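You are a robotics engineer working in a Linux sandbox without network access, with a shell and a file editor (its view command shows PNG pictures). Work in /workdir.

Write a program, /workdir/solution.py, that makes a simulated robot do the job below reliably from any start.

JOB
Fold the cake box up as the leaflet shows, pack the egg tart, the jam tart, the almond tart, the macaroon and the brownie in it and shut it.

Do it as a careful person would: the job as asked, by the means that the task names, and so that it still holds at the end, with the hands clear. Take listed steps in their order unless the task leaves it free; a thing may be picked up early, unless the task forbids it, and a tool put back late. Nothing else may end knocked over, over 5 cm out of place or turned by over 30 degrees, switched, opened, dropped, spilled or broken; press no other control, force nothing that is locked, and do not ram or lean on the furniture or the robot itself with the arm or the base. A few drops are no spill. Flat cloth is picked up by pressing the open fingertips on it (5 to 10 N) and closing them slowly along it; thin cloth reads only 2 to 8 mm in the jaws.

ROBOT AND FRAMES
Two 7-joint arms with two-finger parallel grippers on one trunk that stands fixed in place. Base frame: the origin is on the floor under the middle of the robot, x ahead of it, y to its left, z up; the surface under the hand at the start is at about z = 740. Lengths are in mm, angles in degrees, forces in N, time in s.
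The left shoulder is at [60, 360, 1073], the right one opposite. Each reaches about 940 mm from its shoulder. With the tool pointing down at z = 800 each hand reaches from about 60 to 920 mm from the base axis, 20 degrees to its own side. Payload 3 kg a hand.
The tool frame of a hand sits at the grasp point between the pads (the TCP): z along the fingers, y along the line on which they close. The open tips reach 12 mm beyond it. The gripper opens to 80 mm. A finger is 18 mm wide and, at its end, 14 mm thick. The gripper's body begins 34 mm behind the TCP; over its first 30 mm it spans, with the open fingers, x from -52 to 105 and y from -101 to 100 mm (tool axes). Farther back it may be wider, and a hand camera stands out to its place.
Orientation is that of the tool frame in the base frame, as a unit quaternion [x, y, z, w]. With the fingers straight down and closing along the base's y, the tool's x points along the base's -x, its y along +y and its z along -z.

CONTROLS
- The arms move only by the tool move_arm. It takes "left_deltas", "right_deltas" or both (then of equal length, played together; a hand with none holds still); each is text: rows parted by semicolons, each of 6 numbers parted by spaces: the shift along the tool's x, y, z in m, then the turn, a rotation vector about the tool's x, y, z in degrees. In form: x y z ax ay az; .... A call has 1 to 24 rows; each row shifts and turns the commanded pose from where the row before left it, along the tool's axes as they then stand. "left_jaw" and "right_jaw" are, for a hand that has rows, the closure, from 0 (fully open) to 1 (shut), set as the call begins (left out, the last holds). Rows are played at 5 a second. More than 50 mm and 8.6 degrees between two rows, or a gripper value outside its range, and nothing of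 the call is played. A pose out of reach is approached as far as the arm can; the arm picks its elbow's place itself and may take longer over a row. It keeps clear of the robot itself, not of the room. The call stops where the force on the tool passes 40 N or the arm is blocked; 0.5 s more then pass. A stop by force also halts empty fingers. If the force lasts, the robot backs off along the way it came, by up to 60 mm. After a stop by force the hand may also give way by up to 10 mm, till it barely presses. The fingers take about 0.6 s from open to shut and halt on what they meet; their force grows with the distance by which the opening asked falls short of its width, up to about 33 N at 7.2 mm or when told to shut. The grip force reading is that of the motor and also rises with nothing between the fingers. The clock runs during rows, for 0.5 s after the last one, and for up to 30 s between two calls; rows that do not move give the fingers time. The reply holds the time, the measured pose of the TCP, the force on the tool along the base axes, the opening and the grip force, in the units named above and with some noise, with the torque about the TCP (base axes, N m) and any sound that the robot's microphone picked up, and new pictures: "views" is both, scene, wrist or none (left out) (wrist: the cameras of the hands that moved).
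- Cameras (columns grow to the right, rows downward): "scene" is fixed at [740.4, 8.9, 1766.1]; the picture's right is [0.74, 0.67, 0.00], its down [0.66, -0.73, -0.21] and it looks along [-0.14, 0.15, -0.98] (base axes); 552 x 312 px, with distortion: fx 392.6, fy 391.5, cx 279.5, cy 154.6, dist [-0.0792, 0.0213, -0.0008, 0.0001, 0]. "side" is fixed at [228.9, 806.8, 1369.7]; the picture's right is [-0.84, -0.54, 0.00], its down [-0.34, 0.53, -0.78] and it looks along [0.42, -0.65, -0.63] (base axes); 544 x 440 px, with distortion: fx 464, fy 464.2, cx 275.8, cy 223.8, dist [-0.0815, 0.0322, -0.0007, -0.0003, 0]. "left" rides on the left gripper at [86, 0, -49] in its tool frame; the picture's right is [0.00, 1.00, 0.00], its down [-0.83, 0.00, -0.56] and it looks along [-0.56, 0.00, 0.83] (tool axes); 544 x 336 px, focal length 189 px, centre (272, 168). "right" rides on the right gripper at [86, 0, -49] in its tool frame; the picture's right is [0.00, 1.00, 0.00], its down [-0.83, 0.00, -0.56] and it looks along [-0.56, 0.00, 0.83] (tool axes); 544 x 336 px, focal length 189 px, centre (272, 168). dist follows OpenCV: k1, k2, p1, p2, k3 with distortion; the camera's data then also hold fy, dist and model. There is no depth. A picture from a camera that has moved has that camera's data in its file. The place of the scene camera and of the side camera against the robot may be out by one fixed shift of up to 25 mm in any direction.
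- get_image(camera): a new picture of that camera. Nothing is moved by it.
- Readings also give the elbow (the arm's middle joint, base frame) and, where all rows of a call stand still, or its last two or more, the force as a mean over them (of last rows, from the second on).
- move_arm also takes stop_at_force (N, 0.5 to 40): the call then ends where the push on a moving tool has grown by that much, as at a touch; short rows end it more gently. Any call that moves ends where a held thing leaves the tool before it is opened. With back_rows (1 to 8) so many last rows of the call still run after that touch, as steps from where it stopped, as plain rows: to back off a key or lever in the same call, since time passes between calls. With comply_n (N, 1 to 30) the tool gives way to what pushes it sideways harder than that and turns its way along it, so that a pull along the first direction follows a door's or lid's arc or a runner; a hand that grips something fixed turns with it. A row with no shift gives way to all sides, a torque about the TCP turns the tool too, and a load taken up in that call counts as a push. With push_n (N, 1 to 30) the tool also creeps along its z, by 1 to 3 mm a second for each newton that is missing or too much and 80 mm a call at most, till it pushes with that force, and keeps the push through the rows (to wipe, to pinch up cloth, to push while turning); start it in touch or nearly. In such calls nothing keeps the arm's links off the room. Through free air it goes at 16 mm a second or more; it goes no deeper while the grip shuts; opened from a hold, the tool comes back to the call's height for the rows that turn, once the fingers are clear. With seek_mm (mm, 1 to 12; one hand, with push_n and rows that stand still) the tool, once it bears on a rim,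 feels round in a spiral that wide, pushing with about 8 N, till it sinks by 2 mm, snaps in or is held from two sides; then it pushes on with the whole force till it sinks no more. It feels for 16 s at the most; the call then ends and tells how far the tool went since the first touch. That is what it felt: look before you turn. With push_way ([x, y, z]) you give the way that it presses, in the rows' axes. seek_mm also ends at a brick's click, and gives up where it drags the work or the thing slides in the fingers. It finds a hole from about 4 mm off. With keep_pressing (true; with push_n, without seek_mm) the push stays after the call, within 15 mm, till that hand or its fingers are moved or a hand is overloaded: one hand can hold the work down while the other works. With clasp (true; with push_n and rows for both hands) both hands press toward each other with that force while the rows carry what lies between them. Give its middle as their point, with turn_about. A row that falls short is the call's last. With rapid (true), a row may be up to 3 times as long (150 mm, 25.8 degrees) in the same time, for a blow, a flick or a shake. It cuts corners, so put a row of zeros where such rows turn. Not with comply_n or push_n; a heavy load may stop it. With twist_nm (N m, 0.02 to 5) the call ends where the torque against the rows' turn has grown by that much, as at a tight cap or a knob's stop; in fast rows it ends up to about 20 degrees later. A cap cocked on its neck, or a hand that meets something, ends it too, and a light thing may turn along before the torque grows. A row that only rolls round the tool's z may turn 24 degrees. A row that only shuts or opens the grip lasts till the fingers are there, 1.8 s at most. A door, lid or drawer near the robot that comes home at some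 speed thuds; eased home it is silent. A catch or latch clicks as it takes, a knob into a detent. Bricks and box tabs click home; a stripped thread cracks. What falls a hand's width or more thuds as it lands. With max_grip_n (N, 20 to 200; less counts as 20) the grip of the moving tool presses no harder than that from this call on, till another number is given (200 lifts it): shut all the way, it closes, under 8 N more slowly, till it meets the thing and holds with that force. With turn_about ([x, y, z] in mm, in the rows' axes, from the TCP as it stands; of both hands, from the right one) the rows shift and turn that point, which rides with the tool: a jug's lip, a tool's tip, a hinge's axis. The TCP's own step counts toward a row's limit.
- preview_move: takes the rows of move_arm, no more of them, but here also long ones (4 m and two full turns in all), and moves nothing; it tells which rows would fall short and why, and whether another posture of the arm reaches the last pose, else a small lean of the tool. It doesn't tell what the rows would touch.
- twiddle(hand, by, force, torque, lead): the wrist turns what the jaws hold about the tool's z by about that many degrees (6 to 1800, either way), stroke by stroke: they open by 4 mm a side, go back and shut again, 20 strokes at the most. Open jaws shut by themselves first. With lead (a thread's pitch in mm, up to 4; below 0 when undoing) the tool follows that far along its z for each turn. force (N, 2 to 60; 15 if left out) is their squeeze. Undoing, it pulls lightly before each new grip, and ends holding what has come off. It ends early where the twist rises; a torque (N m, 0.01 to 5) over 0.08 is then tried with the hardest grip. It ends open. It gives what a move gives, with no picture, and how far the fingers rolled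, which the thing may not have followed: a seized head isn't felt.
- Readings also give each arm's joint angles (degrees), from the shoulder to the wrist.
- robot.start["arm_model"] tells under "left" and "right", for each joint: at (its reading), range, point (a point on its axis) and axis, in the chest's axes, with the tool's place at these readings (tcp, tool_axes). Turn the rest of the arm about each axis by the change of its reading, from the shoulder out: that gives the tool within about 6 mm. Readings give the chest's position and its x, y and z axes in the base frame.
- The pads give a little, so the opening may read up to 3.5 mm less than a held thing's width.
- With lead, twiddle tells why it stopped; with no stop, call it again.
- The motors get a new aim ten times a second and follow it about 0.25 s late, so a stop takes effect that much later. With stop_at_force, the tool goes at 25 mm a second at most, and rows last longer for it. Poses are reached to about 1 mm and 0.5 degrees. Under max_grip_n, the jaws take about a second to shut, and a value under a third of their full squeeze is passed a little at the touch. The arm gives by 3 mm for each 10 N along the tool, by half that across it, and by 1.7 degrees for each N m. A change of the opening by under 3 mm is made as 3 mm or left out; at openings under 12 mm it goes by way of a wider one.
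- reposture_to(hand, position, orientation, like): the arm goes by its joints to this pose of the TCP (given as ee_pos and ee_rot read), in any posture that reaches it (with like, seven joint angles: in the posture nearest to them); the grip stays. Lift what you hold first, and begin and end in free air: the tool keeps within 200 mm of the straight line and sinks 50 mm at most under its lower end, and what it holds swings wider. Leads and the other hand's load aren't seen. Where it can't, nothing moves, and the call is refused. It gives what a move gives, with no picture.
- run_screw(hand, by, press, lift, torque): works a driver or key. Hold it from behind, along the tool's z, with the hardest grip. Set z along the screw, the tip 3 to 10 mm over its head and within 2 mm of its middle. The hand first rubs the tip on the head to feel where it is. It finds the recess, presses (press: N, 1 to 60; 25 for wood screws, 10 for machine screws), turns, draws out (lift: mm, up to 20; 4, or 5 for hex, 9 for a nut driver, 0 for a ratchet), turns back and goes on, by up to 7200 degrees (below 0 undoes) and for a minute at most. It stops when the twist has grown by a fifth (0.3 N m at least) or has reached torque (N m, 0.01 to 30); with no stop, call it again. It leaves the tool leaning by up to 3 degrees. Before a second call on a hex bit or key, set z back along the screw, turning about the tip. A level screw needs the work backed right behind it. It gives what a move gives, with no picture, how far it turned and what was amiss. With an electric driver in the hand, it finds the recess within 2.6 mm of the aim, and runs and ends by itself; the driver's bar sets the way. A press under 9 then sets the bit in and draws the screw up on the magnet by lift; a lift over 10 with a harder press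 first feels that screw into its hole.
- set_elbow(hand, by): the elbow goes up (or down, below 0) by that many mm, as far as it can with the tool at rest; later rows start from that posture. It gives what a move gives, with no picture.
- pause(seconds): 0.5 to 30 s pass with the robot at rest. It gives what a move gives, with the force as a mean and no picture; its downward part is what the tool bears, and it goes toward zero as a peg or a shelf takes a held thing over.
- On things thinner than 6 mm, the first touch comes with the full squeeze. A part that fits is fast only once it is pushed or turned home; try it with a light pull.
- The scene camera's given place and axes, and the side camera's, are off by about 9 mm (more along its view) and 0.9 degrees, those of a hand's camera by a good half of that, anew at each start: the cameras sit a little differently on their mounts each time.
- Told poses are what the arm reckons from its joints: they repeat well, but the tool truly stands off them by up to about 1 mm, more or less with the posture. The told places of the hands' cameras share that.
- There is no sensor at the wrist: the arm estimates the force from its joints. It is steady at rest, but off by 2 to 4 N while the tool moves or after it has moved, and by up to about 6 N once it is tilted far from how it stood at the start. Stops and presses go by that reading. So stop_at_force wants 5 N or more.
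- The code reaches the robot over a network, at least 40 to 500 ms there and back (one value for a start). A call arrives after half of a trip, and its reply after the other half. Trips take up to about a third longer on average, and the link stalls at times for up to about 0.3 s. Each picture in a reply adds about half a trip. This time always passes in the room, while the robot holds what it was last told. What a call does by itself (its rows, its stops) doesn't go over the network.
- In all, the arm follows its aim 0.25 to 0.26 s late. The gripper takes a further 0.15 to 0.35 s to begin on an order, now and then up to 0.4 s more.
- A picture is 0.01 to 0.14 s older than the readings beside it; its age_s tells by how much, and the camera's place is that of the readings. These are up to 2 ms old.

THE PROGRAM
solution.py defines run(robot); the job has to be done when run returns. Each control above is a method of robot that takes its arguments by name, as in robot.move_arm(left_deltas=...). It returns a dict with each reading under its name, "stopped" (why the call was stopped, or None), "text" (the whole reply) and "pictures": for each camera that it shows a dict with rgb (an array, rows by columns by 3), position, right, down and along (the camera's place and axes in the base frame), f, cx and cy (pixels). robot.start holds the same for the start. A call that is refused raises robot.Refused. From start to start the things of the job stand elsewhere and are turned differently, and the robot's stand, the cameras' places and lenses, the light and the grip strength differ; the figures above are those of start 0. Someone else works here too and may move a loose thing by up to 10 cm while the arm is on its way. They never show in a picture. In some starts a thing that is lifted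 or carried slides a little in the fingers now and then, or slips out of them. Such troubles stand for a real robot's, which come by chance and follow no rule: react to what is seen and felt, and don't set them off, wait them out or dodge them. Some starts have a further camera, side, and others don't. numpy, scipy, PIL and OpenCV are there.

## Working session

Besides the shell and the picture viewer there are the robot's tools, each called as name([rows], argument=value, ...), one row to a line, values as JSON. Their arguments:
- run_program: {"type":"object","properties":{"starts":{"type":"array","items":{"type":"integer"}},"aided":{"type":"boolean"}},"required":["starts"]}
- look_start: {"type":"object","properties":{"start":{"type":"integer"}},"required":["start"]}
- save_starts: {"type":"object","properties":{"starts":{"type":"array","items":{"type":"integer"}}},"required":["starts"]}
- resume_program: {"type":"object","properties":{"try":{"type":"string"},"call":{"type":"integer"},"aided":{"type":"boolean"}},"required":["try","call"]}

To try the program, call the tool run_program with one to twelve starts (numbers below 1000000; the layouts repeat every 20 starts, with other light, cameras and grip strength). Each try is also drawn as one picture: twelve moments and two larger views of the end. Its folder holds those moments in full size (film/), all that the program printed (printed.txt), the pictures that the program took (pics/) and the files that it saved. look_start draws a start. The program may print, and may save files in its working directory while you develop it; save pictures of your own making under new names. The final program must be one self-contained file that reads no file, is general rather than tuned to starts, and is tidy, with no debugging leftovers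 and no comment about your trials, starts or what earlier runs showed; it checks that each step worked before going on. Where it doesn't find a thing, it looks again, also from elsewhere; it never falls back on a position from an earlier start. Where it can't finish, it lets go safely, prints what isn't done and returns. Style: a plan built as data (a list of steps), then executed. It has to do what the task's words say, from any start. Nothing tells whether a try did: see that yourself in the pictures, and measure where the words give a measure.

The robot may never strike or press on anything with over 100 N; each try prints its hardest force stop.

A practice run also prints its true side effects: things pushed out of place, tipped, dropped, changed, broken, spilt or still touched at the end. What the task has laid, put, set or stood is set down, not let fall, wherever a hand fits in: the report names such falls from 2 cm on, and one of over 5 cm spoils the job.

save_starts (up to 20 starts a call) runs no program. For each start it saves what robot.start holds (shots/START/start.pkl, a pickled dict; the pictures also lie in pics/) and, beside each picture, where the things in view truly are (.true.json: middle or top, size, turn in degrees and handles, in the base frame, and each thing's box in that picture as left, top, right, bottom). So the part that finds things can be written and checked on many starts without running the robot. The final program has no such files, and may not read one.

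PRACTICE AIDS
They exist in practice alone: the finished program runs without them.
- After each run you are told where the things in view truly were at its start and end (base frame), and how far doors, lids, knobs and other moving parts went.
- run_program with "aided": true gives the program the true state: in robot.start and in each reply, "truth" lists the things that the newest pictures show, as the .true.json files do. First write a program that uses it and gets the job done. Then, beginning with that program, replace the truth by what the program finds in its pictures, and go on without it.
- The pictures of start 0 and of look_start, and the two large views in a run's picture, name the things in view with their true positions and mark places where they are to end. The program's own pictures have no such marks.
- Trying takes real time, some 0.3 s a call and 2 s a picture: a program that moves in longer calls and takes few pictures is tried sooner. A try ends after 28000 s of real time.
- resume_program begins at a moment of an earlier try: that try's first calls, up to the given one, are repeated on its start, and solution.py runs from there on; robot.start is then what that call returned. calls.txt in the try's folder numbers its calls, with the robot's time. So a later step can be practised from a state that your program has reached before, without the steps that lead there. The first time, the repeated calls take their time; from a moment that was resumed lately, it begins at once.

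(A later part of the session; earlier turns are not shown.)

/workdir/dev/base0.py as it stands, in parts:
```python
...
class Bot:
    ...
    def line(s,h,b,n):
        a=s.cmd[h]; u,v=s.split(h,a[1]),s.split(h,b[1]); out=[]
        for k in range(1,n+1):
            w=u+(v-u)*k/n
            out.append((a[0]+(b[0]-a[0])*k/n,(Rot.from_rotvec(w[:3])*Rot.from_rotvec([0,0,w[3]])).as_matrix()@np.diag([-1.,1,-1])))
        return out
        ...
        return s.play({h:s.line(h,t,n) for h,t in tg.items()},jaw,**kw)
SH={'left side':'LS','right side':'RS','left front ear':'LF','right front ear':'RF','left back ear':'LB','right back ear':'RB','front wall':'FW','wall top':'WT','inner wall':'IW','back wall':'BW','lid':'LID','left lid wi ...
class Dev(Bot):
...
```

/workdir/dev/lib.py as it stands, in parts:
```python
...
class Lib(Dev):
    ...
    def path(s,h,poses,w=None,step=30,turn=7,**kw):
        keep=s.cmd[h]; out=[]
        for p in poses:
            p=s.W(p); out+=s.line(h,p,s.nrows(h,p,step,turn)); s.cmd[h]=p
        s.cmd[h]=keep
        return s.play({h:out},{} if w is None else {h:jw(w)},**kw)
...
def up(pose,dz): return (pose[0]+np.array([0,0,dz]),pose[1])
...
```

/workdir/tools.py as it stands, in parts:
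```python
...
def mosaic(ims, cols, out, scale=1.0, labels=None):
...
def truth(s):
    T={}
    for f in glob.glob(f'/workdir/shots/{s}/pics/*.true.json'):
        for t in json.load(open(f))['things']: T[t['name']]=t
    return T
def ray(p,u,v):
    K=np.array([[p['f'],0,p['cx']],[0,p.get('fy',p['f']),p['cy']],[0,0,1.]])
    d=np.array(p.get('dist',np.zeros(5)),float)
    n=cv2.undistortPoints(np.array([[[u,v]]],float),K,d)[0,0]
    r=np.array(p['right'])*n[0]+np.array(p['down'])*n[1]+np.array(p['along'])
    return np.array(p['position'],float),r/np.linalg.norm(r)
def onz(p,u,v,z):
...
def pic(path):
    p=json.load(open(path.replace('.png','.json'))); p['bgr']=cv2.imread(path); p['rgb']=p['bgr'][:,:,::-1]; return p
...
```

run_program(starts=[4,7,12,15], aided=true)

```text
start 4: the program ran to its end; ended at 43 s after 28 calls; force stops 0; side effects: none; picture: runs/041_start4/film.png
truly, at the start (base frame, mm): cake box middle [695.0, 115.0, 741.0], turned 24.0 degrees; egg tart middle [579.0, -125.0, 761.0], turned -97.0 degrees; cake box inside top [694.0, 117.0, 743.0], turned 24.0 degrees; jam tart middle [569.0, -209.0, 761.0], turned -93.0 degrees; almond tart middle [663.0, -135.0, 761.0], turned -89.0 degrees; macaroon middle [653.0, -219.0, 762.0], turned -85.0 degrees; brownie middle [743.0, -187.0, 761.0], turned -81.0 degrees; cake box left back ear middle [548.0, 177.0, 741.0], turned to 0.0 degrees (shut 90.0, open 0.0); cake box left side middle [593.0, 71.0, 741.0], turned to 0.0 degrees (shut 90.0, open 0.0); cake box back wall middle [649.0, 221.0, 741.0], turned to -0.0 degrees (shut 90.0, open 0.0); cake box left lid wing middle [511.0, 285.0, 741.0], turned to 0.0 degrees (shut 90.0, open 0.0); cake box lid middle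 [604.0, 323.0, 741.0], turned to 0.0 degrees (shut 90.0, open 0.0); cake box left front ear middle [640.0, -37.0, 741.0], turned to -0.0 degrees (shut 90.0, open 0.0); brown pastry board middle [658.0, -177.0, 745.0], turned -97.0 degrees; cake box front wall middle [741.0, 9.0, 741.0], turned to -0.0 degrees (shut 90.0, open 0.0); cake box right back ear middle [750.0, 265.0, 741.0], turned to 0.0 degrees (shut 90.0, open 0.0)
truly, at the end (base frame, mm): cake box middle [695.0, 115.0, 741.0], turned 24.0 degrees; egg tart middle [579.0, -125.0, 761.0], turned -97.0 degrees; cake box inside top [694.0, 117.0, 743.0], turned 24.0 degrees; jam tart middle [569.0, -209.0, 761.0], turned -93.0 degrees; almond tart middle [663.0, -135.0, 761.0], turned -89.0 degrees; macaroon middle [653.0, -219.0, 762.0], turned -85.0 degrees; brownie middle [743.0, -187.0, 761.0], turned -81.0 degrees; brown pastry board middle [658.0, -177.0, 745.0], turned -97.0 degrees; cake box left front ear middle [640.0, -37.0, 741.0], turned to -0.0 degrees (shut 90.0, open 0.0); cake box inner wall middle [763.0, -41.0, 741.0], turned to 0.0 degrees (shut 90.0, open 0.0); cake box wall top middle [752.0, -16.0, 741.0], turned to -0.0 degrees (shut 90.0, open 0.0); cake box front wall middle [741.0, 9.0, 741.0], turned to -0.0 degrees (shut 90.0, open 0.0); cake box lid flap middle [562.0, 420.0, 741.0], turned to 0.0 degrees (shut 90.0, open 0.0); cake box left lid wing middle [511.0, 285.0, 741.0], turned to 0.0 degrees (shut 90.0, open 0.0); cake box left side middle [593.0, 71.0, 741.0], turned to 0.0 degrees (shut 90.0, open 0.0); cake box lid middle [604.0, 323.0, 741.0], turned to 0.0 degrees (shut 90.0, open 0.0)
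truly, parts that move: cake box left back ear turns from 90 (shut) to 0 (open) degrees: 0 at the start, 0 to 0 on the way, 0 at the end; cake box left side turns from 90 (shut) to 0 (open) degrees: 0 at the start, 0 to 0 on the way, 0 at the end; cake box back wall turns from 90 (shut) to 0 (open) degrees: -0 at the start, -0 to -0 on the way, -0 at the end; cake box left lid wing turns from 90 (shut) to 0 (open) degrees: 0 at the start, 0 to 0 on the way, 0 at the end; cake box lid turns from 90 (shut) to 0 (open) degrees: 0 at the start, 0 to 0 on the way, 0 at the end; cake box left front ear turns from 90 (shut) to 0 (open) degrees: -0 at the start, -0 to -0 on the way, -0 at the end; cake box front wall turns from 90 (shut) to 0 (open) degrees: -0 at the start, -0 to -0 on the way, -0 at the end; cake box right back ear turns from 90 (shut) to 0 (open) degrees: 0 at the start, 0 to 0 on the way, 0 at the end
left (-130, 0, 270) 180 0 {'name': 'cake box', 'centre': [695.0, 115.0, 741.0], 'size': [173.0, 183.0, 3.0], 'yaw': 24.0, 'tilt': 0, 'foot_top_z': [740.0, 743.0]} [16.0, 14.6, 2.0, 116.5, -0.7, 48.9, 18.2]
left (-60, 130, 250) 90 10 {'name': 'cake box', 'centre': [695.0, 115.0, 741.0], 'size': [173.0, 183.0, 3.0], 'yaw': 24.0, 'tilt': 0, 'foot_top_z': [740.0, 743.0]} [0.6, 10.5, 12.4, 124.2, 11.0, 43.7, -84.8]
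left (-60, -110, 250) -90 10 {'name': 'cake box', 'centre': [695.0, 115.0, 741.0], 'size': [173.0, 183.0, 3.0], 'yaw': 24.0, 'tilt': 0, 'foot_top_z': [740.0, 743.0]} [28.2, 15.3, -6.4, 115.6, -9.6, 53.4, 118.0]
left (-50, -60, 170) 180 20 {'name': 'cake box', 'centre': [695.0, 115.0, 741.0], 'size': [173.0, 183.0, 3.0], 'yaw': 24.0, 'tilt': 0, 'foot_top_z': [740.0, 743.0]} [15.8, 31.7, 4.6, 107.1, -22.7, 24.0, 38.6]
left (-50, 130, 170) 180 20 {'name': 'cake box', 'centre': [695.0, 115.0, 741.0], 'size': [173.0, 183.0, 3.0], 'yaw': 24.0, 'tilt': 0, 'foot_top_z': [740.0, 743.0]} [-4.6, 26.2, 8.3, 118.1, -16.0, 16.6, 16.7]
right (-90, -190, 260) -90 10 {'name': 'cake box', 'centre': [695.0, 115.0, 741.0], 'size': [173.0, 183.0, 3.0], 'yaw': 24.0, 'tilt': 0, 'foot_top_z': [740.0, 743.0]} [21.9, 27.0, 19.5, 100.5, -1.0, 47.6, -50.3]
right (-190, -120, 270) 180 0 {'name': 'cake box', 'centre': [695.0, 115.0, 741.0], 'size': [173.0, 183.0, 3.0], 'yaw': 24.0, 'tilt': 0, 'foot_top_z': [740.0, 743.0]} [37.5, 24.6, 2.6, 101.3, -1.3, 54.0, 40.5]
right (-80, -330, 220) 180 15 {'name': 'cake box', 'centre': [695.0, 115.0, 741.0], 'size': [173.0, 183.0, 3.0], 'yaw': 24.0, 'tilt': 0, 'foot_top_z': [740.0, 743.0]} [23.8, 22.2, -5.0, 114.2, -6.0, 29.6, 24.3]

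start 7: the program ran to its end; ended at 41 s after 28 calls; force stops 0; side effects: none; picture: runs/041_start7/film.png
truly, at the start (base frame, mm): cake box middle [730.0, 172.0, 741.0], turned -18.0 degrees; egg tart middle [613.0, -78.0, 761.0], turned -94.0 degrees; cake box inside top [731.0, 173.0, 743.0], turned -18.0 degrees; jam tart middle [607.0, -161.0, 761.0], turned -90.0 degrees; almond tart middle [698.0, -84.0, 761.0], turned -86.0 degrees; macaroon middle [692.0, -167.0, 762.0], turned -82.0 degrees; brownie middle [780.0, -132.0, 761.0], turned -78.0 degrees; cake box left front ear middle [589.0, 93.0, 741.0], turned to -0.0 degrees (shut 90.0, open 0.0); cake box left side middle [625.0, 205.0, 741.0], turned to 0.0 degrees (shut 90.0, open 0.0); cake box left back ear middle [660.0, 315.0, 741.0], turned to 0.0 degrees (shut 90.0, open 0.0); cake box front wall middle [695.0, 61.0, 741.0], turned to -0.0 degrees (shut 90.0, open 0.0); cake box wall top middle [687.0, 35.0, 741.0], turned to -0.0 degrees (shut 90.0, open 0.0); brown pastry board middle [695.0, -125.0, 745.0], turned -94.0 degrees; cake box inner wall middle [679.0, 10.0, 741.0], turned to 0.0 degrees (shut 90.0, open 0.0); cake box back wall middle [765.0, 282.0, 741.0], turned to -0.0 degrees (shut 90.0, open 0.0); cake box left lid wing middle [704.0, 421.0, 741.0], turned to 0.0 degrees (shut 90.0, open 0.0)
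truly, at the end (base frame, mm): cake box middle [730.0, 172.0, 741.0], turned -18.0 degrees; egg tart middle [613.0, -78.0, 761.0], turned -94.0 degrees; cake box inside top [731.0, 173.0, 743.0], turned -18.0 degrees; jam tart middle [607.0, -161.0, 761.0], turned -90.0 degrees; almond tart middle [698.0, -84.0, 761.0], turned -86.0 degrees; macaroon middle [692.0, -167.0, 762.0], turned -82.0 degrees; brownie middle [780.0, -132.0, 761.0], turned -78.0 degrees; brown pastry board middle [695.0, -125.0, 745.0], turned -94.0 degrees; cake box right front ear middle [800.0, 26.0, 741.0], turned to -0.0 degrees (shut 90.0, open 0.0); cake box inner wall middle [679.0, 10.0, 741.0], turned to 0.0 degrees (shut 90.0, open 0.0); cake box wall top middle [687.0, 35.0, 741.0], turned to -0.0 degrees (shut 90.0, open 0.0); cake box front wall middle [695.0, 61.0, 741.0], turned to -0.0 degrees (shut 90.0, open 0.0); cake box right side middle [836.0, 138.0, 741.0], turned to 0.0 degrees (shut 90.0, open 0.0); blue saucer middle [820.0, -350.0, 758.0], turned -90.0 degrees; cake box left front ear middle [589.0, 93.0, 741.0], turned to -0.0 degrees (shut 90.0, open 0.0); cake box left back ear middle [660.0, 315.0, 741.0], turned to 0.0 degrees (shut 90.0, open 0.0)
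truly, parts that move: cake box left front ear turns from 90 (shut) to 0 (open) degrees: -0 at the start, -0 to -0 on the way, -0 at the end; cake box left side turns from 90 (shut) to 0 (open) degrees: 0 at the start, 0 to 0 on the way, 0 at the end; cake box left back ear turns from 90 (shut) to 0 (open) degrees: 0 at the start, 0 to 0 on the way, 0 at the end; cake box front wall turns from 90 (shut) to 0 (open) degrees: -0 at the start, -0 to -0 on the way, -0 at the end; cake box wall top turns from 90 (shut) to 0 (open) degrees: -0 at the start, -0 to -0 on the way, -0 at the end; cake box inner wall turns from 90 (shut) to 0 (open) degrees: 0 at the start, 0 to 0 on the way, 0 at the end; cake box back wall turns from 90 (shut) to 0 (open) degrees: -0 at the start, -0 to -0 on the way, -0 at the end; cake box left lid wing turns from 90 (shut) to 0 (open) degrees: 0 at the start, 0 to 0 on the way, 0 at the end
left (-130, 0, 270) 180 0 {'name': 'cake box', 'centre': [730.0, 172.0, 741.0], 'size': [173.0, 183.0, 3.0], 'yaw': -18.0, 'tilt': 0, 'foot_top_z': [740.0, 743.0]} [10.4, 25.3, 0.3, 100.1, -0.2, 54.6, 10.6]
left (-60, 130, 250) 90 10 {'name': 'cake box', 'centre': [730.0, 172.0, 741.0], 'size': [173.0, 183.0, 3.0], 'yaw': -18.0, 'tilt': 0, 'foot_top_z': [740.0, 743.0]} [-9.8, 22.7, 16.7, 106.8, 4.5, 50.6, -87.1]
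left (-60, -110, 250) -90 10 {'name': 'cake box', 'centre': [730.0, 172.0, 741.0], 'size': [173.0, 183.0, 3.0], 'yaw': -18.0, 'tilt': 0, 'foot_top_z': [740.0, 743.0]} [27.6, 25.6, -14.7, 101.3, -4.2, 56.2, 106.6]
left (-50, -60, 170) 180 20 {'name': 'cake box', 'centre': [730.0, 172.0, 741.0], 'size': [173.0, 183.0, 3.0], 'yaw': -18.0, 'tilt': 0, 'foot_top_z': [740.0, 743.0]} [11.6, 41.2, 2.9, 90.8, -13.4, 29.2, 24.2]
left (-50, 130, 170) 180 20 {'name': 'cake box', 'centre': [730.0, 172.0, 741.0], 'size': [173.0, 183.0, 3.0], 'yaw': -18.0, 'tilt': 0, 'foot_top_z': [740.0, 743.0]} [-7.0, 37.7, 6.8, 97.9, -8.2, 24.9, 4.6]
right (-90, -190, 260) -90 10 {'name': 'cake box', 'centre': [730.0, 172.0, 741.0], 'size': [173.0, 183.0, 3.0], 'yaw': -18.0, 'tilt': 0, 'foot_top_z': [740.0, 743.0]} [28.5, 47.4, 15.3, 65.9, -3.9, 61.5, -50.0]
right (-190, -120, 270) 180 0 {'name': 'cake box', 'centre': [730.0, 172.0, 741.0], 'size': [173.0, 183.0, 3.0], 'yaw': -18.0, 'tilt': 0, 'foot_top_z': [740.0, 743.0]} [40.7, 45.4, -2.4, 66.8, 1.9, 67.9, 38.0]
right (-80, -330, 220) 180 15 {'name': 'cake box', 'centre': [730.0, 172.0, 741.0], 'size': [173.0, 183.0, 3.0], 'yaw': -18.0, 'tilt': 0, 'foot_top_z': [740.0, 743.0]} [29.3, 38.8, -9.4, 87.0, 0.1, 40.5, 22.2]

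start 12: the program ran to its end; ended at 39 s after 28 calls; force stops 0; side effects: none; picture: runs/041_start12/film.png
truly, at the start (base frame, mm): cake box middle [612.0, 265.0, 741.0], turned 15.0 degrees; egg tart middle [584.0, -98.0, 761.0], turned 92.0 degrees; cake box inside top [611.0, 267.0, 743.0], turned 15.0 degrees; jam tart middle [581.0, -14.0, 761.0], turned 96.0 degrees; almond tart middle [500.0, -102.0, 761.0], turned 100.0 degrees; macaroon middle [496.0, -18.0, 762.0], turned 104.0 degrees; brownie middle [413.0, -63.0, 761.0], turned 108.0 degrees; blue saucer middle [670.0, -250.0, 758.0], turned -90.0 degrees; glass holder middle [790.0, -247.0, 775.0], turned -90.0 degrees; brown pastry board middle [498.0, -60.0, 745.0], turned 92.0 degrees; white serving board middle [765.0, -250.0, 745.0], turned -90.0 degrees; cake box left side middle [505.0, 237.0, 741.0], turned to 0.0 degrees (shut 90.0, open 0.0); cake box left back ear middle [475.0, 348.0, 741.0], turned to 0.0 degrees (shut 90.0, open 0.0); tall coffee glass middle [885.0, -270.0, 806.0], turned -90.0 degrees; cake box left front ear middle [535.0, 123.0, 741.0], turned to -0.0 degrees (shut 90.0, open 0.0); cake box inner wall middle [655.0, 101.0, 741.0], turned to 0.0 degrees (shut 90.0, open 0.0)
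truly, at the end (base frame, mm): cake box middle [612.0, 265.0, 741.0], turned 15.0 degrees; egg tart middle [584.0, -98.0, 761.0], turned 92.0 degrees; cake box inside top [611.0, 267.0, 743.0], turned 15.0 degrees; jam tart middle [581.0, -14.0, 761.0], turned 96.0 degrees; almond tart middle [500.0, -102.0, 761.0], turned 100.0 degrees; macaroon middle [496.0, -18.0, 762.0], turned 104.0 degrees; brownie middle [413.0, -63.0, 761.0], turned 108.0 degrees; cake box inner wall middle [655.0, 101.0, 741.0], turned to 0.0 degrees (shut 90.0, open 0.0); brown pastry board middle [498.0, -60.0, 745.0], turned 92.0 degrees; cake box wall top middle [649.0, 127.0, 741.0], turned to -0.0 degrees (shut 90.0, open 0.0); cake box left front ear middle [535.0, 123.0, 741.0], turned to -0.0 degrees (shut 90.0, open 0.0); cake box front wall middle [641.0, 153.0, 741.0], turned to -0.0 degrees (shut 90.0, open 0.0); cake box left lid wing middle [455.0, 461.0, 741.0], turned to 0.0 degrees (shut 90.0, open 0.0); cake box lid middle [553.0, 484.0, 741.0], turned to 0.0 degrees (shut 90.0, open 0.0); cake box left back ear middle [475.0, 348.0, 741.0], turned to 0.0 degrees (shut 90.0, open 0.0); cake box back wall middle [582.0, 377.0, 741.0], turned to -0.0 degrees (shut 90.0, open 0.0)
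truly, parts that move: cake box left side turns from 90 (shut) to 0 (open) degrees: 0 at the start, 0 to 0 on the way, 0 at the end; cake box left back ear turns from 90 (shut) to 0 (open) degrees: 0 at the start, 0 to 0 on the way, 0 at the end; cake box left front ear turns from 90 (shut) to 0 (open) degrees: -0 at the start, -0 to -0 on the way, -0 at the end; cake box inner wall turns from 90 (shut) to 0 (open) degrees: 0 at the start, 0 to 0 on the way, 0 at the end; cake box back wall turns from 90 (shut) to 0 (open) degrees: -0 at the start, -0 to -0 on the way, -0 at the end; cake box front wall turns from 90 (shut) to 0 (open) degrees: -0 at the start, -0 to -0 on the way, -0 at the end; cake box wall top turns from 90 (shut) to 0 (open) degrees: -0 at the start, -0 to -0 on the way, -0 at the end; cake box left lid wing turns from 90 (shut) to 0 (open) degrees: 0 at the start, 0 to 0 on the way, 0 at the end
left (-130, 0, 270) 180 0 {'name': 'cake box', 'centre': [612.0, 265.0, 741.0], 'size': [173.0, 183.0, 3.0], 'yaw': 15.0, 'tilt': 0, 'foot_top_z': [740.0, 743.0]} [1.1, -0.7, 2.2, 137.2, 0.1, 43.5, 3.3]
left (-60, 130, 250) 90 10 {'name': 'cake box', 'centre': [612.0, 265.0, 741.0], 'size': [173.0, 183.0, 3.0], 'yaw': 15.0, 'tilt': 0, 'foot_top_z': [740.0, 743.0]} [-0.3, -2.5, -3.2, 140.0, 14.2, 43.7, -103.7]
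left (-60, -110, 250) -90 10 {'name': 'cake box', 'centre': [612.0, 265.0, 741.0], 'size': [173.0, 183.0, 3.0], 'yaw': 15.0, 'tilt': 0, 'foot_top_z': [740.0, 743.0]} [-0.5, -1.7, 8.3, 138.9, -13.8, 45.0, 107.6]
left (-50, -60, 170) 180 20 {'name': 'cake box', 'centre': [612.0, 265.0, 741.0], 'size': [173.0, 183.0, 3.0], 'yaw': 15.0, 'tilt': 0, 'foot_top_z': [740.0, 743.0]} [-5.1, 17.8, 11.3, 131.7, -25.8, 12.0, 29.5]
left (-50, 130, 170) 180 20 {'name': 'cake box', 'centre': [612.0, 265.0, 741.0], 'size': [173.0, 183.0, 3.0], 'yaw': 15.0, 'tilt': 0, 'foot_top_z': [740.0, 743.0]} [-33.6, 19.0, 21.6, 132.1, -11.3, 10.9, -3.5]
right (-90, -190, 260) -90 10 {'name': 'cake box', 'centre': [612.0, 265.0, 741.0], 'size': [173.0, 183.0, 3.0], 'yaw': 15.0, 'tilt': 0, 'foot_top_z': [740.0, 743.0]} [37.4, 37.5, 18.9, 84.0, -6.4, 52.1, -34.7]
right (-190, -120, 270) 180 0 {'name': 'cake box', 'centre': [612.0, 265.0, 741.0], 'size': [173.0, 183.0, 3.0], 'yaw': 15.0, 'tilt': 0, 'foot_top_z': [740.0, 743.0]} [53.9, 35.8, -1.0, 83.0, 0.6, 61.3, 52.8]
right (-80, -330, 220) 180 15 {'name': 'cake box', 'centre': [612.0, 265.0, 741.0], 'size': [173.0, 183.0, 3.0], 'yaw': 15.0, 'tilt': 0, 'foot_top_z': [740.0, 743.0]} [43.5, 23.2, -9.5, 112.0, -8.6, 33.3, 41.7]

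start 15: the program ran to its end; ended at 44 s after 28 calls; force stops 0; side effects: none; picture: runs/041_start15/film.png
truly, at the start (base frame, mm): cake box middle [637.0, 223.0, 741.0], turned -2.0 degrees; egg tart middle [548.0, -30.0, 761.0], turned -91.0 degrees; cake box inside top [637.0, 224.0, 743.0], turned -2.0 degrees; jam tart middle [547.0, -114.0, 761.0], turned -87.0 degrees; almond tart middle [633.0, -32.0, 761.0], turned -83.0 degrees; macaroon middle [632.0, -116.0, 762.0], turned -79.0 degrees; brownie middle [718.0, -75.0, 761.0], turned -75.0 degrees; cake box left side middle [527.0, 227.0, 741.0], turned to 0.0 degrees (shut 90.0, open 0.0); cake box back wall middle [642.0, 338.0, 741.0], turned to -0.0 degrees (shut 90.0, open 0.0); cake box left back ear middle [532.0, 343.0, 741.0], turned to 0.0 degrees (shut 90.0, open 0.0); cake box right side middle [748.0, 218.0, 741.0], turned to 0.0 degrees (shut 90.0, open 0.0); cake box front wall middle [632.0, 107.0, 741.0], turned to -0.0 degrees (shut 90.0, open 0.0); cake box right back ear middle [753.0, 333.0, 741.0], turned to 0.0 degrees (shut 90.0, open 0.0); cake box left front ear middle [522.0, 110.0, 741.0], turned to -0.0 degrees (shut 90.0, open 0.0); cake box lid middle [647.0, 449.0, 741.0], turned to 0.0 degrees (shut 90.0, open 0.0); cake box left lid wing middle [546.0, 456.0, 741.0], turned to 0.0 degrees (shut 90.0, open 0.0)
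truly, at the end (base frame, mm): cake box middle [637.0, 223.0, 741.0], turned -2.0 degrees; egg tart middle [548.0, -30.0, 761.0], turned -91.0 degrees; cake box inside top [637.0, 224.0, 743.0], turned -2.0 degrees; jam tart middle [547.0, -114.0, 761.0], turned -87.0 degrees; almond tart middle [633.0, -32.0, 761.0], turned -83.0 degrees; macaroon middle [632.0, -116.0, 762.0], turned -79.0 degrees; brownie middle [718.0, -75.0, 761.0], turned -75.0 degrees; brown pastry board middle [633.0, -74.0, 745.0], turned -91.0 degrees; cake box inner wall middle [630.0, 53.0, 741.0], turned to 0.0 degrees (shut 90.0, open 0.0); cake box wall top middle [631.0, 80.0, 741.0], turned to -0.0 degrees (shut 90.0, open 0.0); cake box front wall middle [632.0, 107.0, 741.0], turned to -0.0 degrees (shut 90.0, open 0.0); cake box right front ear middle [743.0, 101.0, 741.0], turned to -0.0 degrees (shut 90.0, open 0.0); cake box left lid wing middle [546.0, 456.0, 741.0], turned to 0.0 degrees (shut 90.0, open 0.0); cake box left front ear middle [522.0, 110.0, 741.0], turned to -0.0 degrees (shut 90.0, open 0.0); cake box left back ear middle [532.0, 343.0, 741.0], turned to 0.0 degrees (shut 90.0, open 0.0); cake box lid middle [647.0, 449.0, 741.0], turned to 0.0 degrees (shut 90.0, open 0.0)
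truly, parts that move: cake box left side turns from 90 (shut) to 0 (open) degrees: 0 at the start, 0 to 0 on the way, 0 at the end; cake box back wall turns from 90 (shut) to 0 (open) degrees: -0 at the start, -0 to -0 on the way, -0 at the end; cake box left back ear turns from 90 (shut) to 0 (open) degrees: 0 at the start, 0 to 0 on the way, 0 at the end; cake box right side turns from 90 (shut) to 0 (open) degrees: 0 at the start, 0 to 0 on the way, 0 at the end; cake box front wall turns from 90 (shut) to 0 (open) degrees: -0 at the start, -0 to -0 on the way, -0 at the end; cake box right back ear turns from 90 (shut) to 0 (open) degrees: 0 at the start, 0 to 0 on the way, 0 at the end; cake box left front ear turns from 90 (shut) to 0 (open) degrees: -0 at the start, -0 to -0 on the way, -0 at the end; cake box lid turns from 90 (shut) to 0 (open) degrees: 0 at the start, 0 to 0 on the way, 0 at the end
left (-130, 0, 270) 180 0 {'name': 'cake box', 'centre': [637.0, 223.0, 741.0], 'size': [173.0, 183.0, 3.0], 'yaw': -2.0, 'tilt': 0, 'foot_top_z': [740.0, 743.0]} [3.6, 6.7, 3.6, 127.6, -0.6, 45.7, 7.6]
left (-60, 130, 250) 90 10 {'name': 'cake box', 'centre': [637.0, 223.0, 741.0], 'size': [173.0, 183.0, 3.0], 'yaw': -2.0, 'tilt': 0, 'foot_top_z': [740.0, 743.0]} [-5.5, 4.3, 6.6, 131.7, 13.9, 44.7, -98.8]
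left (-60, -110, 250) -90 10 {'name': 'cake box', 'centre': [637.0, 223.0, 741.0], 'size': [173.0, 183.0, 3.0], 'yaw': -2.0, 'tilt': 0, 'foot_top_z': [740.0, 743.0]} [10.4, 6.1, 1.2, 128.8, -13.3, 47.9, 110.7]
left (-50, -60, 170) 180 20 {'name': 'cake box', 'centre': [637.0, 223.0, 741.0], 'size': [173.0, 183.0, 3.0], 'yaw': -2.0, 'tilt': 0, 'foot_top_z': [740.0, 743.0]} [1.3, 24.1, 9.0, 121.0, -24.4, 16.8, 31.3]
left (-50, 130, 170) 180 20 {'name': 'cake box', 'centre': [637.0, 223.0, 741.0], 'size': [173.0, 183.0, 3.0], 'yaw': -2.0, 'tilt': 0, 'foot_top_z': [740.0, 743.0]} [-23.2, 23.5, 16.2, 123.9, -13.9, 14.0, 3.6]
right (-90, -190, 260) -90 10 {'name': 'cake box', 'centre': [637.0, 223.0, 741.0], 'size': [173.0, 183.0, 3.0], 'yaw': -2.0, 'tilt': 0, 'foot_top_z': [740.0, 743.0]} [31.6, 37.9, 20.4, 83.6, -7.0, 53.2, -38.9]
right (-190, -120, 270) 180 0 {'name': 'cake box', 'centre': [637.0, 223.0, 741.0], 'size': [173.0, 183.0, 3.0], 'yaw': -2.0, 'tilt': 0, 'foot_top_z': [740.0, 743.0]} [46.4, 35.6, 2.4, 83.4, -1.7, 61.0, 49.3]
right (-80, -330, 220) 180 15 {'name': 'cake box', 'centre': [637.0, 223.0, 741.0], 'size': [173.0, 183.0, 3.0], 'yaw': -2.0, 'tilt': 0, 'foot_top_z': [740.0, 743.0]} [34.5, 25.7, -5.5, 107.9, -8.9, 34.0, 36.8]
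```

```bash
cd /workdir; ls runs/041_start7/pics/*png | tr '\n' ' '; python3 - <<'E'
from tools import *
fs=[f for f in sorted(glob.glob('runs/041_start7/pics/*.png')) if ('left' in f or 'right' in f) and '000' not in f]
mosaic([cv2.imread(f) for f in fs],3,'tmp/a.png',1.0)
E
```

```text
runs/041_start7/pics/000_left.png runs/041_start7/pics/000_right.png runs/041_start7/pics/000_scene.png runs/041_start7/pics/000_side.png runs/041_start7/pics/001_side.png runs/041_start7/pics/005_left.png runs/041_start7/pics/009_left.png runs/041_start7/pics/014_left.png runs/041_start7/pics/018_left.png runs/041_start7/pics/021_left.png runs/041_start7/pics/026_right.png runs/041_start7/pics/030_right.png runs/041_start7/pics/034_right.png 
```

View /workdir/tmp/a.png

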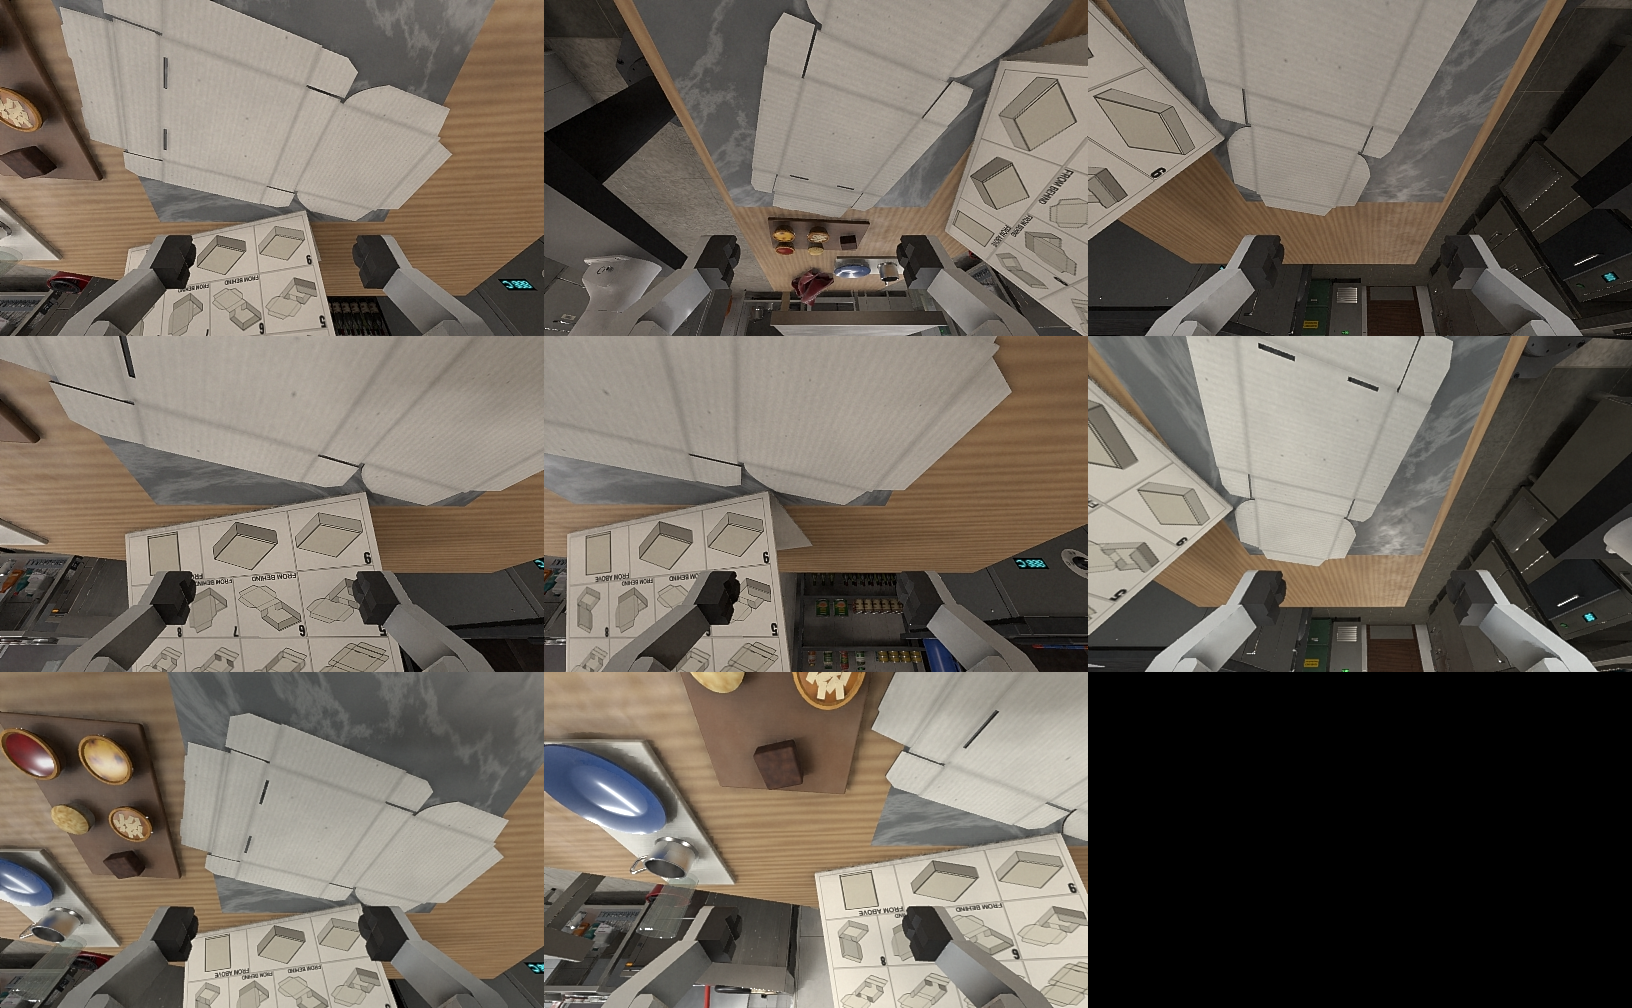

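```bash
mkdir -p /workdir/src; cd /workdir; cat > src/a_head.py <<'E'
"""Fold the cake box, pack the five pastries in it and shut it.

Lengths are in mm, angles in degrees, forces in N. The box frame lies on the table under the
middle of the base: x across the box (the left side is at -x), y toward the lid, z up.
"""
import re
from collections import namedtuple

import cv2
import numpy as np
from scipy.spatial.transform import Rotation

X, Y, Z = np.eye(3)
TABLE = 740.0
Pose = namedtuple("Pose", "p R")


class Trouble(Exception):
    """A step did not work."""


# ---------------------------------------------------------------- geometry

def sin(angle):
    return np.sin(np.radians(angle))


def cos(angle):
    return np.cos(np.radians(angle))


def vec(*values):
    return np.array(values, float)


def unit(v):
    return v / np.maximum(np.linalg.norm(v, axis=-1, keepdims=True), 1e-9)


def heading(angle):
    return vec(cos(angle), sin(angle), 0)


def turn(axis, angle):
    return cv2.Rodrigues(np.radians(angle) * unit(axis))[0]


def wrap(angle, period=360):
    return (angle + period / 2) % period - period / 2

E
cat > src/b_model.py <<'E'

# ---------------------------------------------------------------- the box as hinged panels

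HALF_CARD = 1.5


def mirrored(outline):
    flipped = [(-x, y) for x, y in outline]
    return flipped[1::-1] + flipped[:1:-1]


SIDE = [(86.5, 88.2), (86.5, -88.2), (134.5, -88.2), (134.5, 88.2)]
FRONT_EAR = [(132, -88.2), (90, -88.2), (90, -148), (120, -148), (132, -136)]
BACK_EAR = [(90, 88.2), (132, 88.2), (132, 131), (120, 143), (90, 143)]
WING = [(82.1, 306), (82.1, 145), (100, 151), (114, 168), (122, 190), (122, 290)]

# name: (parent, convex outline on the flat blank, counter-clockwise, beginning with the hinge)
PANELS = {
    "base": (None, [(-86.5, -91.6), (86.5, -91.6), (86.5, 91.7), (-86.5, 91.7)]),
    "left side": ("base", mirrored(SIDE)),
    "right side": ("base", SIDE),
    "left front ear": ("left side", mirrored(FRONT_EAR)),
    "right front ear": ("right side", FRONT_EAR),
    "left back ear": ("left side", mirrored(BACK_EAR)),
    "right back ear": ("right side", BACK_EAR),
    "front wall": ("base", [(88, -91.6), (-88, -91.6), (-88, -139.5), (88, -139.5)]),
    "wall top": ("front wall", [(85, -139.5), (-85, -139.5), (-85, -146.3), (85, -146.3)]),
    "inner wall": ("wall top", [(82.5, -146.3), (-82.5, -146.3), (-80.5, -192), (80.5, -192)]),
    "back wall": ("base", [(-85.5, 91.7), (85.5, 91.7), (85.5, 139.7), (-85.5, 139.7)]),
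    "lid": ("back wall", [(-82.1, 139.7), (82.1, 139.7), (82.1, 312), (-82.1, 312)]),
    "left lid wing": ("lid", mirrored(WING)),
    "right lid wing": ("lid", WING),
    "lid flap": ("lid", [(-76, 312), (76, 312), (65, 352), (-65, 352)]),
}
HINGES = list(PANELS)[1:]


class Panel:
    """A panel's outline as half-planes and as a row of sample points."""

    def __init__(self, name):
        self.parent, outline = PANELS[name]
        corners = np.c_[np.array(outline, float), np.zeros(len(outline))]
        sides = np.roll(corners, -1, axis=0) - corners
        self.pivot, self.axis = corners[0], unit(sides[0])
        self.normals = unit(np.cross(sides, Z))
        self.offsets = np.sum(self.normals * corners, axis=1)
        counts = (np.linalg.norm(sides, axis=1) // 5).astype(int)
        index = np.repeat(np.arange(len(corners)), counts)
        share = np.concatenate([(np.arange(n) + 1) / (n + 1) for n in counts])
        self.points = corners[index] + share[:, None] * sides[index]
        self.outward = self.normals[index]
        self.cut = np.full(len(index), self.parent is not None) & (index > 0)
        for parent, other in PANELS.values():
            if parent == name:
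                a, b = vec(*other[0], 0), vec(*other[1], 0)
                self.cut &= np.linalg.norm(np.cross(self.points - a, unit(b - a)), axis=1) > 0.5


MODEL = {name: Panel(name) for name in PANELS}


def box_frame(state):
    return Pose(vec(state["x"], state["y"], state["z"]), turn(Z, state["yaw"]))


def panel_frames(state):
    """For each panel, the pose that takes points of the flat blank to the base frame."""
    frame = box_frame(state)
    frames = {"base": Pose(frame.p + HALF_CARD * Z, frame.R)}
    for name in HINGES:
        panel = MODEL[name]
        p, R = frames[panel.parent]
        fold = turn(panel.axis, state[name])
        frames[name] = Pose(p + R @ (panel.pivot - fold @ panel.pivot), R @ fold)
    return frames


def first_card(frames, eye, points, skip):
    """How far the sight line to each point runs before it meets card; the point lies at 1."""
    nearest = np.full(len(points), np.inf)
    for name, (p, R) in frames.items():
        if name != skip:
            start, way = (eye - p) @ R, (points - eye) @ R
            reach = -start[2] / np.where(np.abs(way[:, 2]) < 1e-9, 1e-9, way[:, 2])
            spot = start + reach[:, None] * way
            inside = np.all(spot @ MODEL[name].normals.T < MODEL[name].offsets + 1, axis=1)
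            nearest = np.where(inside & (reach > 0), np.minimum(nearest, reach), nearest)
    return nearest


# ---------------------------------------------------------------- pictures

MOUNT = {hand: [f"{hand} camera {i}" for i in range(6)] for hand in ("left", "right")}


def lookup(image, pixels):
    flat = pixels.reshape(-1, 2).astype(np.float32)
    padded = np.resize(flat, (len(flat) // 1000 + 1, 1000, 2))
    values = cv2.remap(image, padded, None, cv2.INTER_LINEAR, borderMode=cv2.BORDER_REPLICATE)
    values = values.reshape(-1, *image.shape[2:])[:len(flat)]
    return values.reshape(pixels.shape[:-1] + image.shape[2:])


class View:
    """A hand camera's picture. The state holds the correction of the camera's mount."""

    def __init__(self, hand, picture, tool, opening):
        self.hand, self.tool, self.opening = hand, tool, opening
        self.rgb = np.asarray(picture["rgb"], np.float32)
        self.grey = self.rgb[..., 1:].mean(axis=2) + 12
        self.told = Pose(vec(*picture["position"]),
                         np.array([picture[k] for k in ("right", "down", "along")], float).T)
        self.focal, self.centre = picture["f"], vec(picture["cx"], picture["cy"])
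        self.slopes = {}

    def camera(self, state):
        mount = vec(*(state[key] for key in MOUNT[self.hand]))
        return Pose(self.told.p + self.told.R @ mount[:3],
                    self.told.R @ cv2.Rodrigues(np.radians(mount[3:]))[0])

    def project(self, state, points):
        p, R = self.camera(state)
        local = (points - p) @ R
        return local[..., :2] / np.maximum(local[..., 2:], 1) * self.focal + self.centre

    def shows(self, state, points):
        """Which points fall into the picture and are not behind the hand's own fingers."""
        u, v = np.moveaxis(self.project(state, points), -1, 0)
        rows, columns = self.grey.shape
        seen = (u > 5) & (u < columns - 6) & (v > 5) & (v < rows - 24)
        eye = (self.camera(state).p - self.tool.p) @ self.tool.R
        way = (points - self.tool.p) @ self.tool.R - eye
        for level in (-11, 11):
            reach = (level - eye[0]) / np.minimum(way[..., 0], -1e-6)
            aside = np.abs(eye[1] + reach * way[..., 1]) - self.opening / 2
            depth = eye[2] + reach * way[..., 2]
            seen &= ~((reach < 1) & (depth < 17) & (aside > -5) & (aside < 32))
        return seen

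    def slope(self, blur):
        """The picture's relative brightness gradient, scaled so that a step reads as its size."""
        if blur not in self.slopes:
            soft = cv2.GaussianBlur(np.log(self.grey), (0, 0), blur)
            self.slopes[blur] = np.dstack(np.gradient(soft)[::-1]) * 2.5 * np.hypot(blur, 1)
        return self.slopes[blur]


Edges = namedtuple("Edges", "panel flat points pixels normals")


def visible_edges(state, view, names, outline_only=False):
    """Sample points of these panels at which the picture should go from card to darker."""
    frames, eye = panel_frames(state), view.camera(state).p
    parts = []
    for name in names:
        panel, (p, R) = MODEL[name], frames[name]
        flat = panel.points + np.sign((eye - p) @ R[:, 2]) * HALF_CARD * Z
        points, outward = p + flat @ R.T, panel.outward @ R.T
        along = np.cross(R[:, 2], outward)
        sight = unit(points - eye)
        across = unit(np.cross(along, sight))
        across *= np.where(np.sum(across * outward, axis=1) < 0, -1, 1)[:, None]
        keep = view.shows(state, points) & (np.abs(sight @ R[:, 2]) > 0.1)
        keep &= first_card(frames, eye, points, name) > 0.985
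        free = np.isinf(first_card(frames, eye, points + 5 * across, name))
        cut_in_view = panel.cut & (np.sum(sight * outward, axis=1) < -0.3)
        keep &= free if outline_only else free | cut_in_view
        pixels = view.project(state, points)
        tangent = unit(view.project(state, points + along) - pixels)
        normals = tangent[:, ::-1] * (1, -1)
        side = np.sum(normals * (view.project(state, points + across) - pixels), axis=1)
        normals *= np.sign(side)[:, None]
        parts.append([a[keep] for a in (np.full(len(flat), name), flat, points, pixels, normals)])
    return Edges(*(np.concatenate(column) for column in zip(*parts)))


def find_steps(image, pixels, normals, span):
    """Along each normal: the offset of the likeliest fall in the image, and its relative size."""
    offsets = np.arange(-span - 1.5, span + 1.51, 0.5)
    spots = pixels[:, None] + offsets[None, :, None] * normals[:, None]
    tangent = (normals[:, ::-1] * (1, -1))[:, None]
    profile = sum(lookup(image, spots + k * tangent) for k in (-2, -1, 0, 1, 2))
    fall, level = profile[:, :-4] - profile[:, 4:], profile[:, :-4] + profile[:, 4:]
    offsets = offsets[2:-2]
    peak = (fall[:, 1:-1] >= fall[:, :-2]) & (fall[:, 1:-1] > fall[:, 2:])
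    merit = (2 * fall / level)[:, 1:-1] * peak
    best = 1 + np.argmax(merit * np.exp(-0.5 * (offsets[1:-1] / span) ** 2), axis=1)
    rows = np.arange(len(pixels))
    a, b, c = (fall[rows, best + k] for k in (-1, 0, 1))
    shift = np.clip(0.5 * (a - c) / np.minimum(a - 2 * b + c, -1e-6), -0.5, 0.5)
    return offsets[best] + 0.5 * shift, merit[rows, best - 1]


def edge_merit(view, pixels, normals, blur):
    fall = -np.sum(lookup(view.slope(blur), pixels) * normals, axis=-1)
    return np.clip(fall, -0.1, 0.3)


def search_place(state, view, names, span, yaw_span):
    """Shift and turn the box in the state to where its edges best match the picture."""
    edges = visible_edges(state, view, names)
    centre, best = box_frame(state).p, (-np.inf, 0, 0, 0)
    stride = 1 + len(edges.points) // 160
    points, normals = edges.points[::stride] - centre, edges.normals[::stride]
    grid = np.arange(-span, span + 1, 6.0)
    shifts = np.stack(np.meshgrid(grid, grid, [0.0]), axis=-1).reshape(-1, 1, 3)
    for yaw in np.arange(-yaw_span, yaw_span + 1, 2.5):
        moved = centre + points @ turn(Z, yaw).T + shifts
        turned = normals @ turn(Z, yaw)[:2, :2]
        merit = edge_merit(view, view.project(state, moved), turned, 3.0)
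        merit = np.sum(merit * view.shows(state, moved), axis=1)
        best = max(best, (merit.max(), *shifts[merit.argmax(), 0, :2], yaw))
    for key, change in zip(("x", "y", "yaw"), best[1:]):
        state[key] += change


def search_hinge(state, views, hinge, angles, names):
    """Set the hinge in the state to the angle at which these panels best match the pictures."""
    def merit(angle):
        trial, total = {**state, hinge: angle}, 0
        for view in views:
            edges = visible_edges(trial, view, names)
            total += np.sum(edge_merit(view, edges.pixels, edges.normals, 1.0) - 0.06)
        return total
    state[hinge] = max(angles, key=merit)


def fit(state, views, names, free, spans=(8, 4, 2, 2), outline_only=False):
    """Refine the free entries of the state (name: expected error) on the panels' edges."""
    keys, spread = list(free), vec(*free.values())
    prior = vec(*(state[key] for key in keys))
    for span in spans:
        matches = []
        for view in views:
            edges = visible_edges(state, view, names, outline_only)
            offset, size = find_steps(view.grey, edges.pixels, edges.normals, span)
            found = edges.pixels + offset[:, None] * edges.normals
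            matches.append((view, edges, found, np.clip((size - 0.04) / 0.12, 0, 1)))

        def misses(values):
            trial = {**state, **dict(zip(keys, values))}
            frames, out = panel_frames(trial), []
            for view, edges, found, _ in matches:
                points = np.zeros_like(edges.flat)
                for name in names:
                    own = edges.panel == name
                    points[own] = frames[name].p + edges.flat[own] @ frames[name].R.T
                out.append(np.sum((view.project(trial, points) - found) * edges.normals, axis=1))
            return np.concatenate(out)

        values = vec(*(state[key] for key in keys))
        miss, trust = misses(values), np.concatenate([match[3] for match in matches])
        jacobian = np.array([misses(values + d) - miss for d in 0.01 * np.eye(len(keys))]).T / 0.01
        step = np.zeros(len(keys))
        for scale in span * vec(1, 0.6, 0.4, 0.3, 0.25, 0.25):
            weight = trust / (1 + ((miss + jacobian @ step) / scale) ** 2) ** 2
            step = -np.linalg.solve(jacobian.T * weight @ jacobian + np.diag(spread ** -2),
                                    jacobian.T * weight @ miss + (values - prior) / spread ** 2)
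        state.update(zip(keys, values + step))


def agreement(state, views, names):
    """The share of the panels' expected edge points that the pictures show, and their number."""
    good = []
    for view in views:
        edges = visible_edges(state, view, names)
        offset, size = find_steps(view.grey, edges.pixels, edges.normals, 2)
        good.extend((np.abs(offset) < 1.3) & (size > 0.06))
    return np.sum(good) / max(len(good), 1), len(good)

E
cat > vt.py <<'E'
"""offline vision helpers"""
import glob,json,time
exec(''.join(open(f).read() for f in sorted(glob.glob('/workdir/src/[abc]_*.py'))))
from tools import pic,load,truth,mosaic
np.set_printoptions(precision=2,suppress=True,linewidth=200)
CM=np.array([[0,1,0],[-.8271,0,-.562],[-.562,0,.8271]]).T
def mk(p,hand,opening=80):
    Rc=np.array([p[k] for k in('right','down','along')]).T; R=Rc@CM.T
    return View(hand,p,Pose(np.array(p['position'])-R@(86,0,-49),R),opening)
def vf(f,opening=80): return mk(pic(f),'left' if 'left' in f else 'right',opening)
def new(x,y,yaw): return dict(x=x,y=y,yaw=yaw,z=TABLE,**{k:0. for k in HINGES+MOUNT['left']+MOUNT['right']})
def draw(st,v,sc=2,names=PANELS):
    im=cv2.resize(v.rgb[:,:,::-1].astype(np.uint8),None,fx=sc,fy=sc,interpolation=cv2.INTER_CUBIC); e=visible_edges(st,v,names)
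    o,s=find_steps(v.grey,e.pixels,e.normals,2)
    for p,g in zip(e.pixels,(abs(o)<1.3)&(s>.06)): cv2.circle(im,tuple(int(a) for a in ((p+.5)*sc-.5)*16),16,(0,200,0) if g else (0,0,255),-1,cv2.LINE_AA,4)
    return im
def mfree(h): return dict(zip(MOUNT[h],[8,8,8,1,1,1]))
E
cat > tmp/t1.py <<'E'
import sys; sys.path.insert(0,'/workdir')
from vt import *
xr,yr,sc=(-150,150),(-210,365),3
xs=np.arange(xr[0],xr[1],1/sc); ys=np.arange(yr[0],yr[1],1/sc); G=np.stack([*np.meshgrid(xs,ys,indexing='ij'),np.full((len(xs),len(ys)),3.)],-1)
acc=0;wt=0
for s in (4,7,12,15):
    fs=[f for f in sorted(glob.glob(f'runs/041_start{s}/pics/*.png')) if 'left' in f or 'right' in f]; V=[vf(f) for f in fs]
    st=new(V[0].tool.p[0]+60,V[0].tool.p[1]-60,0); t=time.time(); search_place(st,V[0],PANELS,240,40); print(s,[st[k] for k in('x','y','yaw')],time.time()-t); t=time.time()
    fit(st,V[:1],PANELS,dict(x=20,y=20,yaw=5,**mfree('left')),(12,8,4),True)
    fit(st,V,PANELS,dict(x=20,y=20,yaw=5,z=5,**mfree('left'),**mfree('right')),(16,12,8,4,2,2),True)
    T=truth(s)['cake box']; print(np.array([st[k] for k in('x','y','yaw','z')]),T['centre'],T['yaw'],np.array([st[k] for k in MOUNT['left']+MOUNT['right']]),[round(agreement(st,[v],PANELS)[0],2) for v in V],time.time()-t)
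    F=box_frame(st); W=F.p+G@F.R.T
    for v in V:
        d=np.linalg.norm(W-v.camera(st).p,axis=-1); w=v.shows(st,W)*((v.camera(st).p[2]-740)/d/d*200)**6
        g=lookup(v.rgb,v.project(st,W)); acc=acc+g*w[...,None]/np.percentile(v.rgb,85)*200; wt=wt+w
im=np.clip(acc/wt[...,None],0,255).astype(np.uint8)[:,:,::-1].copy(); np.save('tmp/flat.npy',im)
for n,(p,o) in PANELS.items():
    for x,y in o: cv2.circle(im,(int((y-yr[0])*sc),int((x-xr[0])*sc)),2,(0,0,255),-1)
for y in range(-200,361,20): cv2.putText(im,str(y),((y-yr[0])*sc-12,22),0,.4,(255,0,0)); cv2.line(im,((y-yr[0])*sc,0),((y-yr[0])*sc,10),(255,0,0))
for x in range(-140,141,20): cv2.putText(im,str(x),(12,(x-xr[0])*sc+4),0,.4,(255,0,0)); cv2.line(im,(0,(x-xr[0])*sc),(10,(x-xr[0])*sc),(255,0,0))
cv2.imwrite('tmp/a.png',im)
E
python3 tmp/t1.py
```

```text
4 [np.float64(698.47223708), np.float64(106.46611223), np.float64(22.5)] 4.33752703666687
[694.59 114.71  23.39 740.99] [695.0, 115.0, 741.0] 24.0 [ 8.18 -3.78  0.02  0.01  0.17 -0.47  4.44 -0.03 -1.52 -0.27 -0.45 -0.17] [np.float64(0.98), np.float64(0.98), np.float64(0.95), np.float64(0.97), np.float64(0.97), np.float64(0.9), np.float64(0.93), np.float64(0.94), np.float64(0.89), np.float64(0.89)] 1.4319701194763184
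7 [np.float64(736.21575268), np.float64(169.27069241), np.float64(-17.5)] 4.142812490463257
[731.84 171.41 -17.69 740.91] [730.0, 172.0, 741.0] -18.0 [-1.41  1.28  4.45  0.11  0.46 -0.31 -2.63  2.94  6.77  0.49  0.03  0.02] [np.float64(0.95), np.float64(0.95), np.float64(0.94), np.float64(0.97), np.float64(0.96), np.float64(0.94), np.float64(0.91), np.float64(0.95), np.float64(0.93), np.float64(0.87)] 1.296025276184082
12 [np.float64(610.41700197), np.float64(262.52256169), np.float64(15.0)] 3.544245958328247
[611.02 264.58  14.84 739.58] [612.0, 265.0, 741.0] 15.0 [-1.7  -0.04  3.64  0.08  0.22  0.33  7.64 -2.11 -7.04 -0.07  0.4  -0.37] [np.float64(0.98), np.float64(0.89), np.float64(0.93), np.float64(0.88), np.float64(0.92), np.float64(0.88), np.float64(0.75), np.float64(0.94), np.float64(0.95), np.float64(0.9)] 1.3837075233459473
15 [np.float64(636.59017653), np.float64(218.31374766), np.float64(-2.5)] 3.956352710723877
[636.37 223.13  -2.5  740.44] [637.0, 223.0, 741.0] -2.0 [  4.1    4.25 -10.5   -0.14  -0.33  -0.17  -1.69 -10.11   1.47  -0.    -0.26  -0.69] [np.float64(0.94), np.float64(0.89), np.float64(0.93), np.float64(0.94), np.float64(0.98), np.float64(0.9), np.float64(0.94), np.float64(1.0), np.float64(0.93), np.float64(0.92)] 1.4066722393035889
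```

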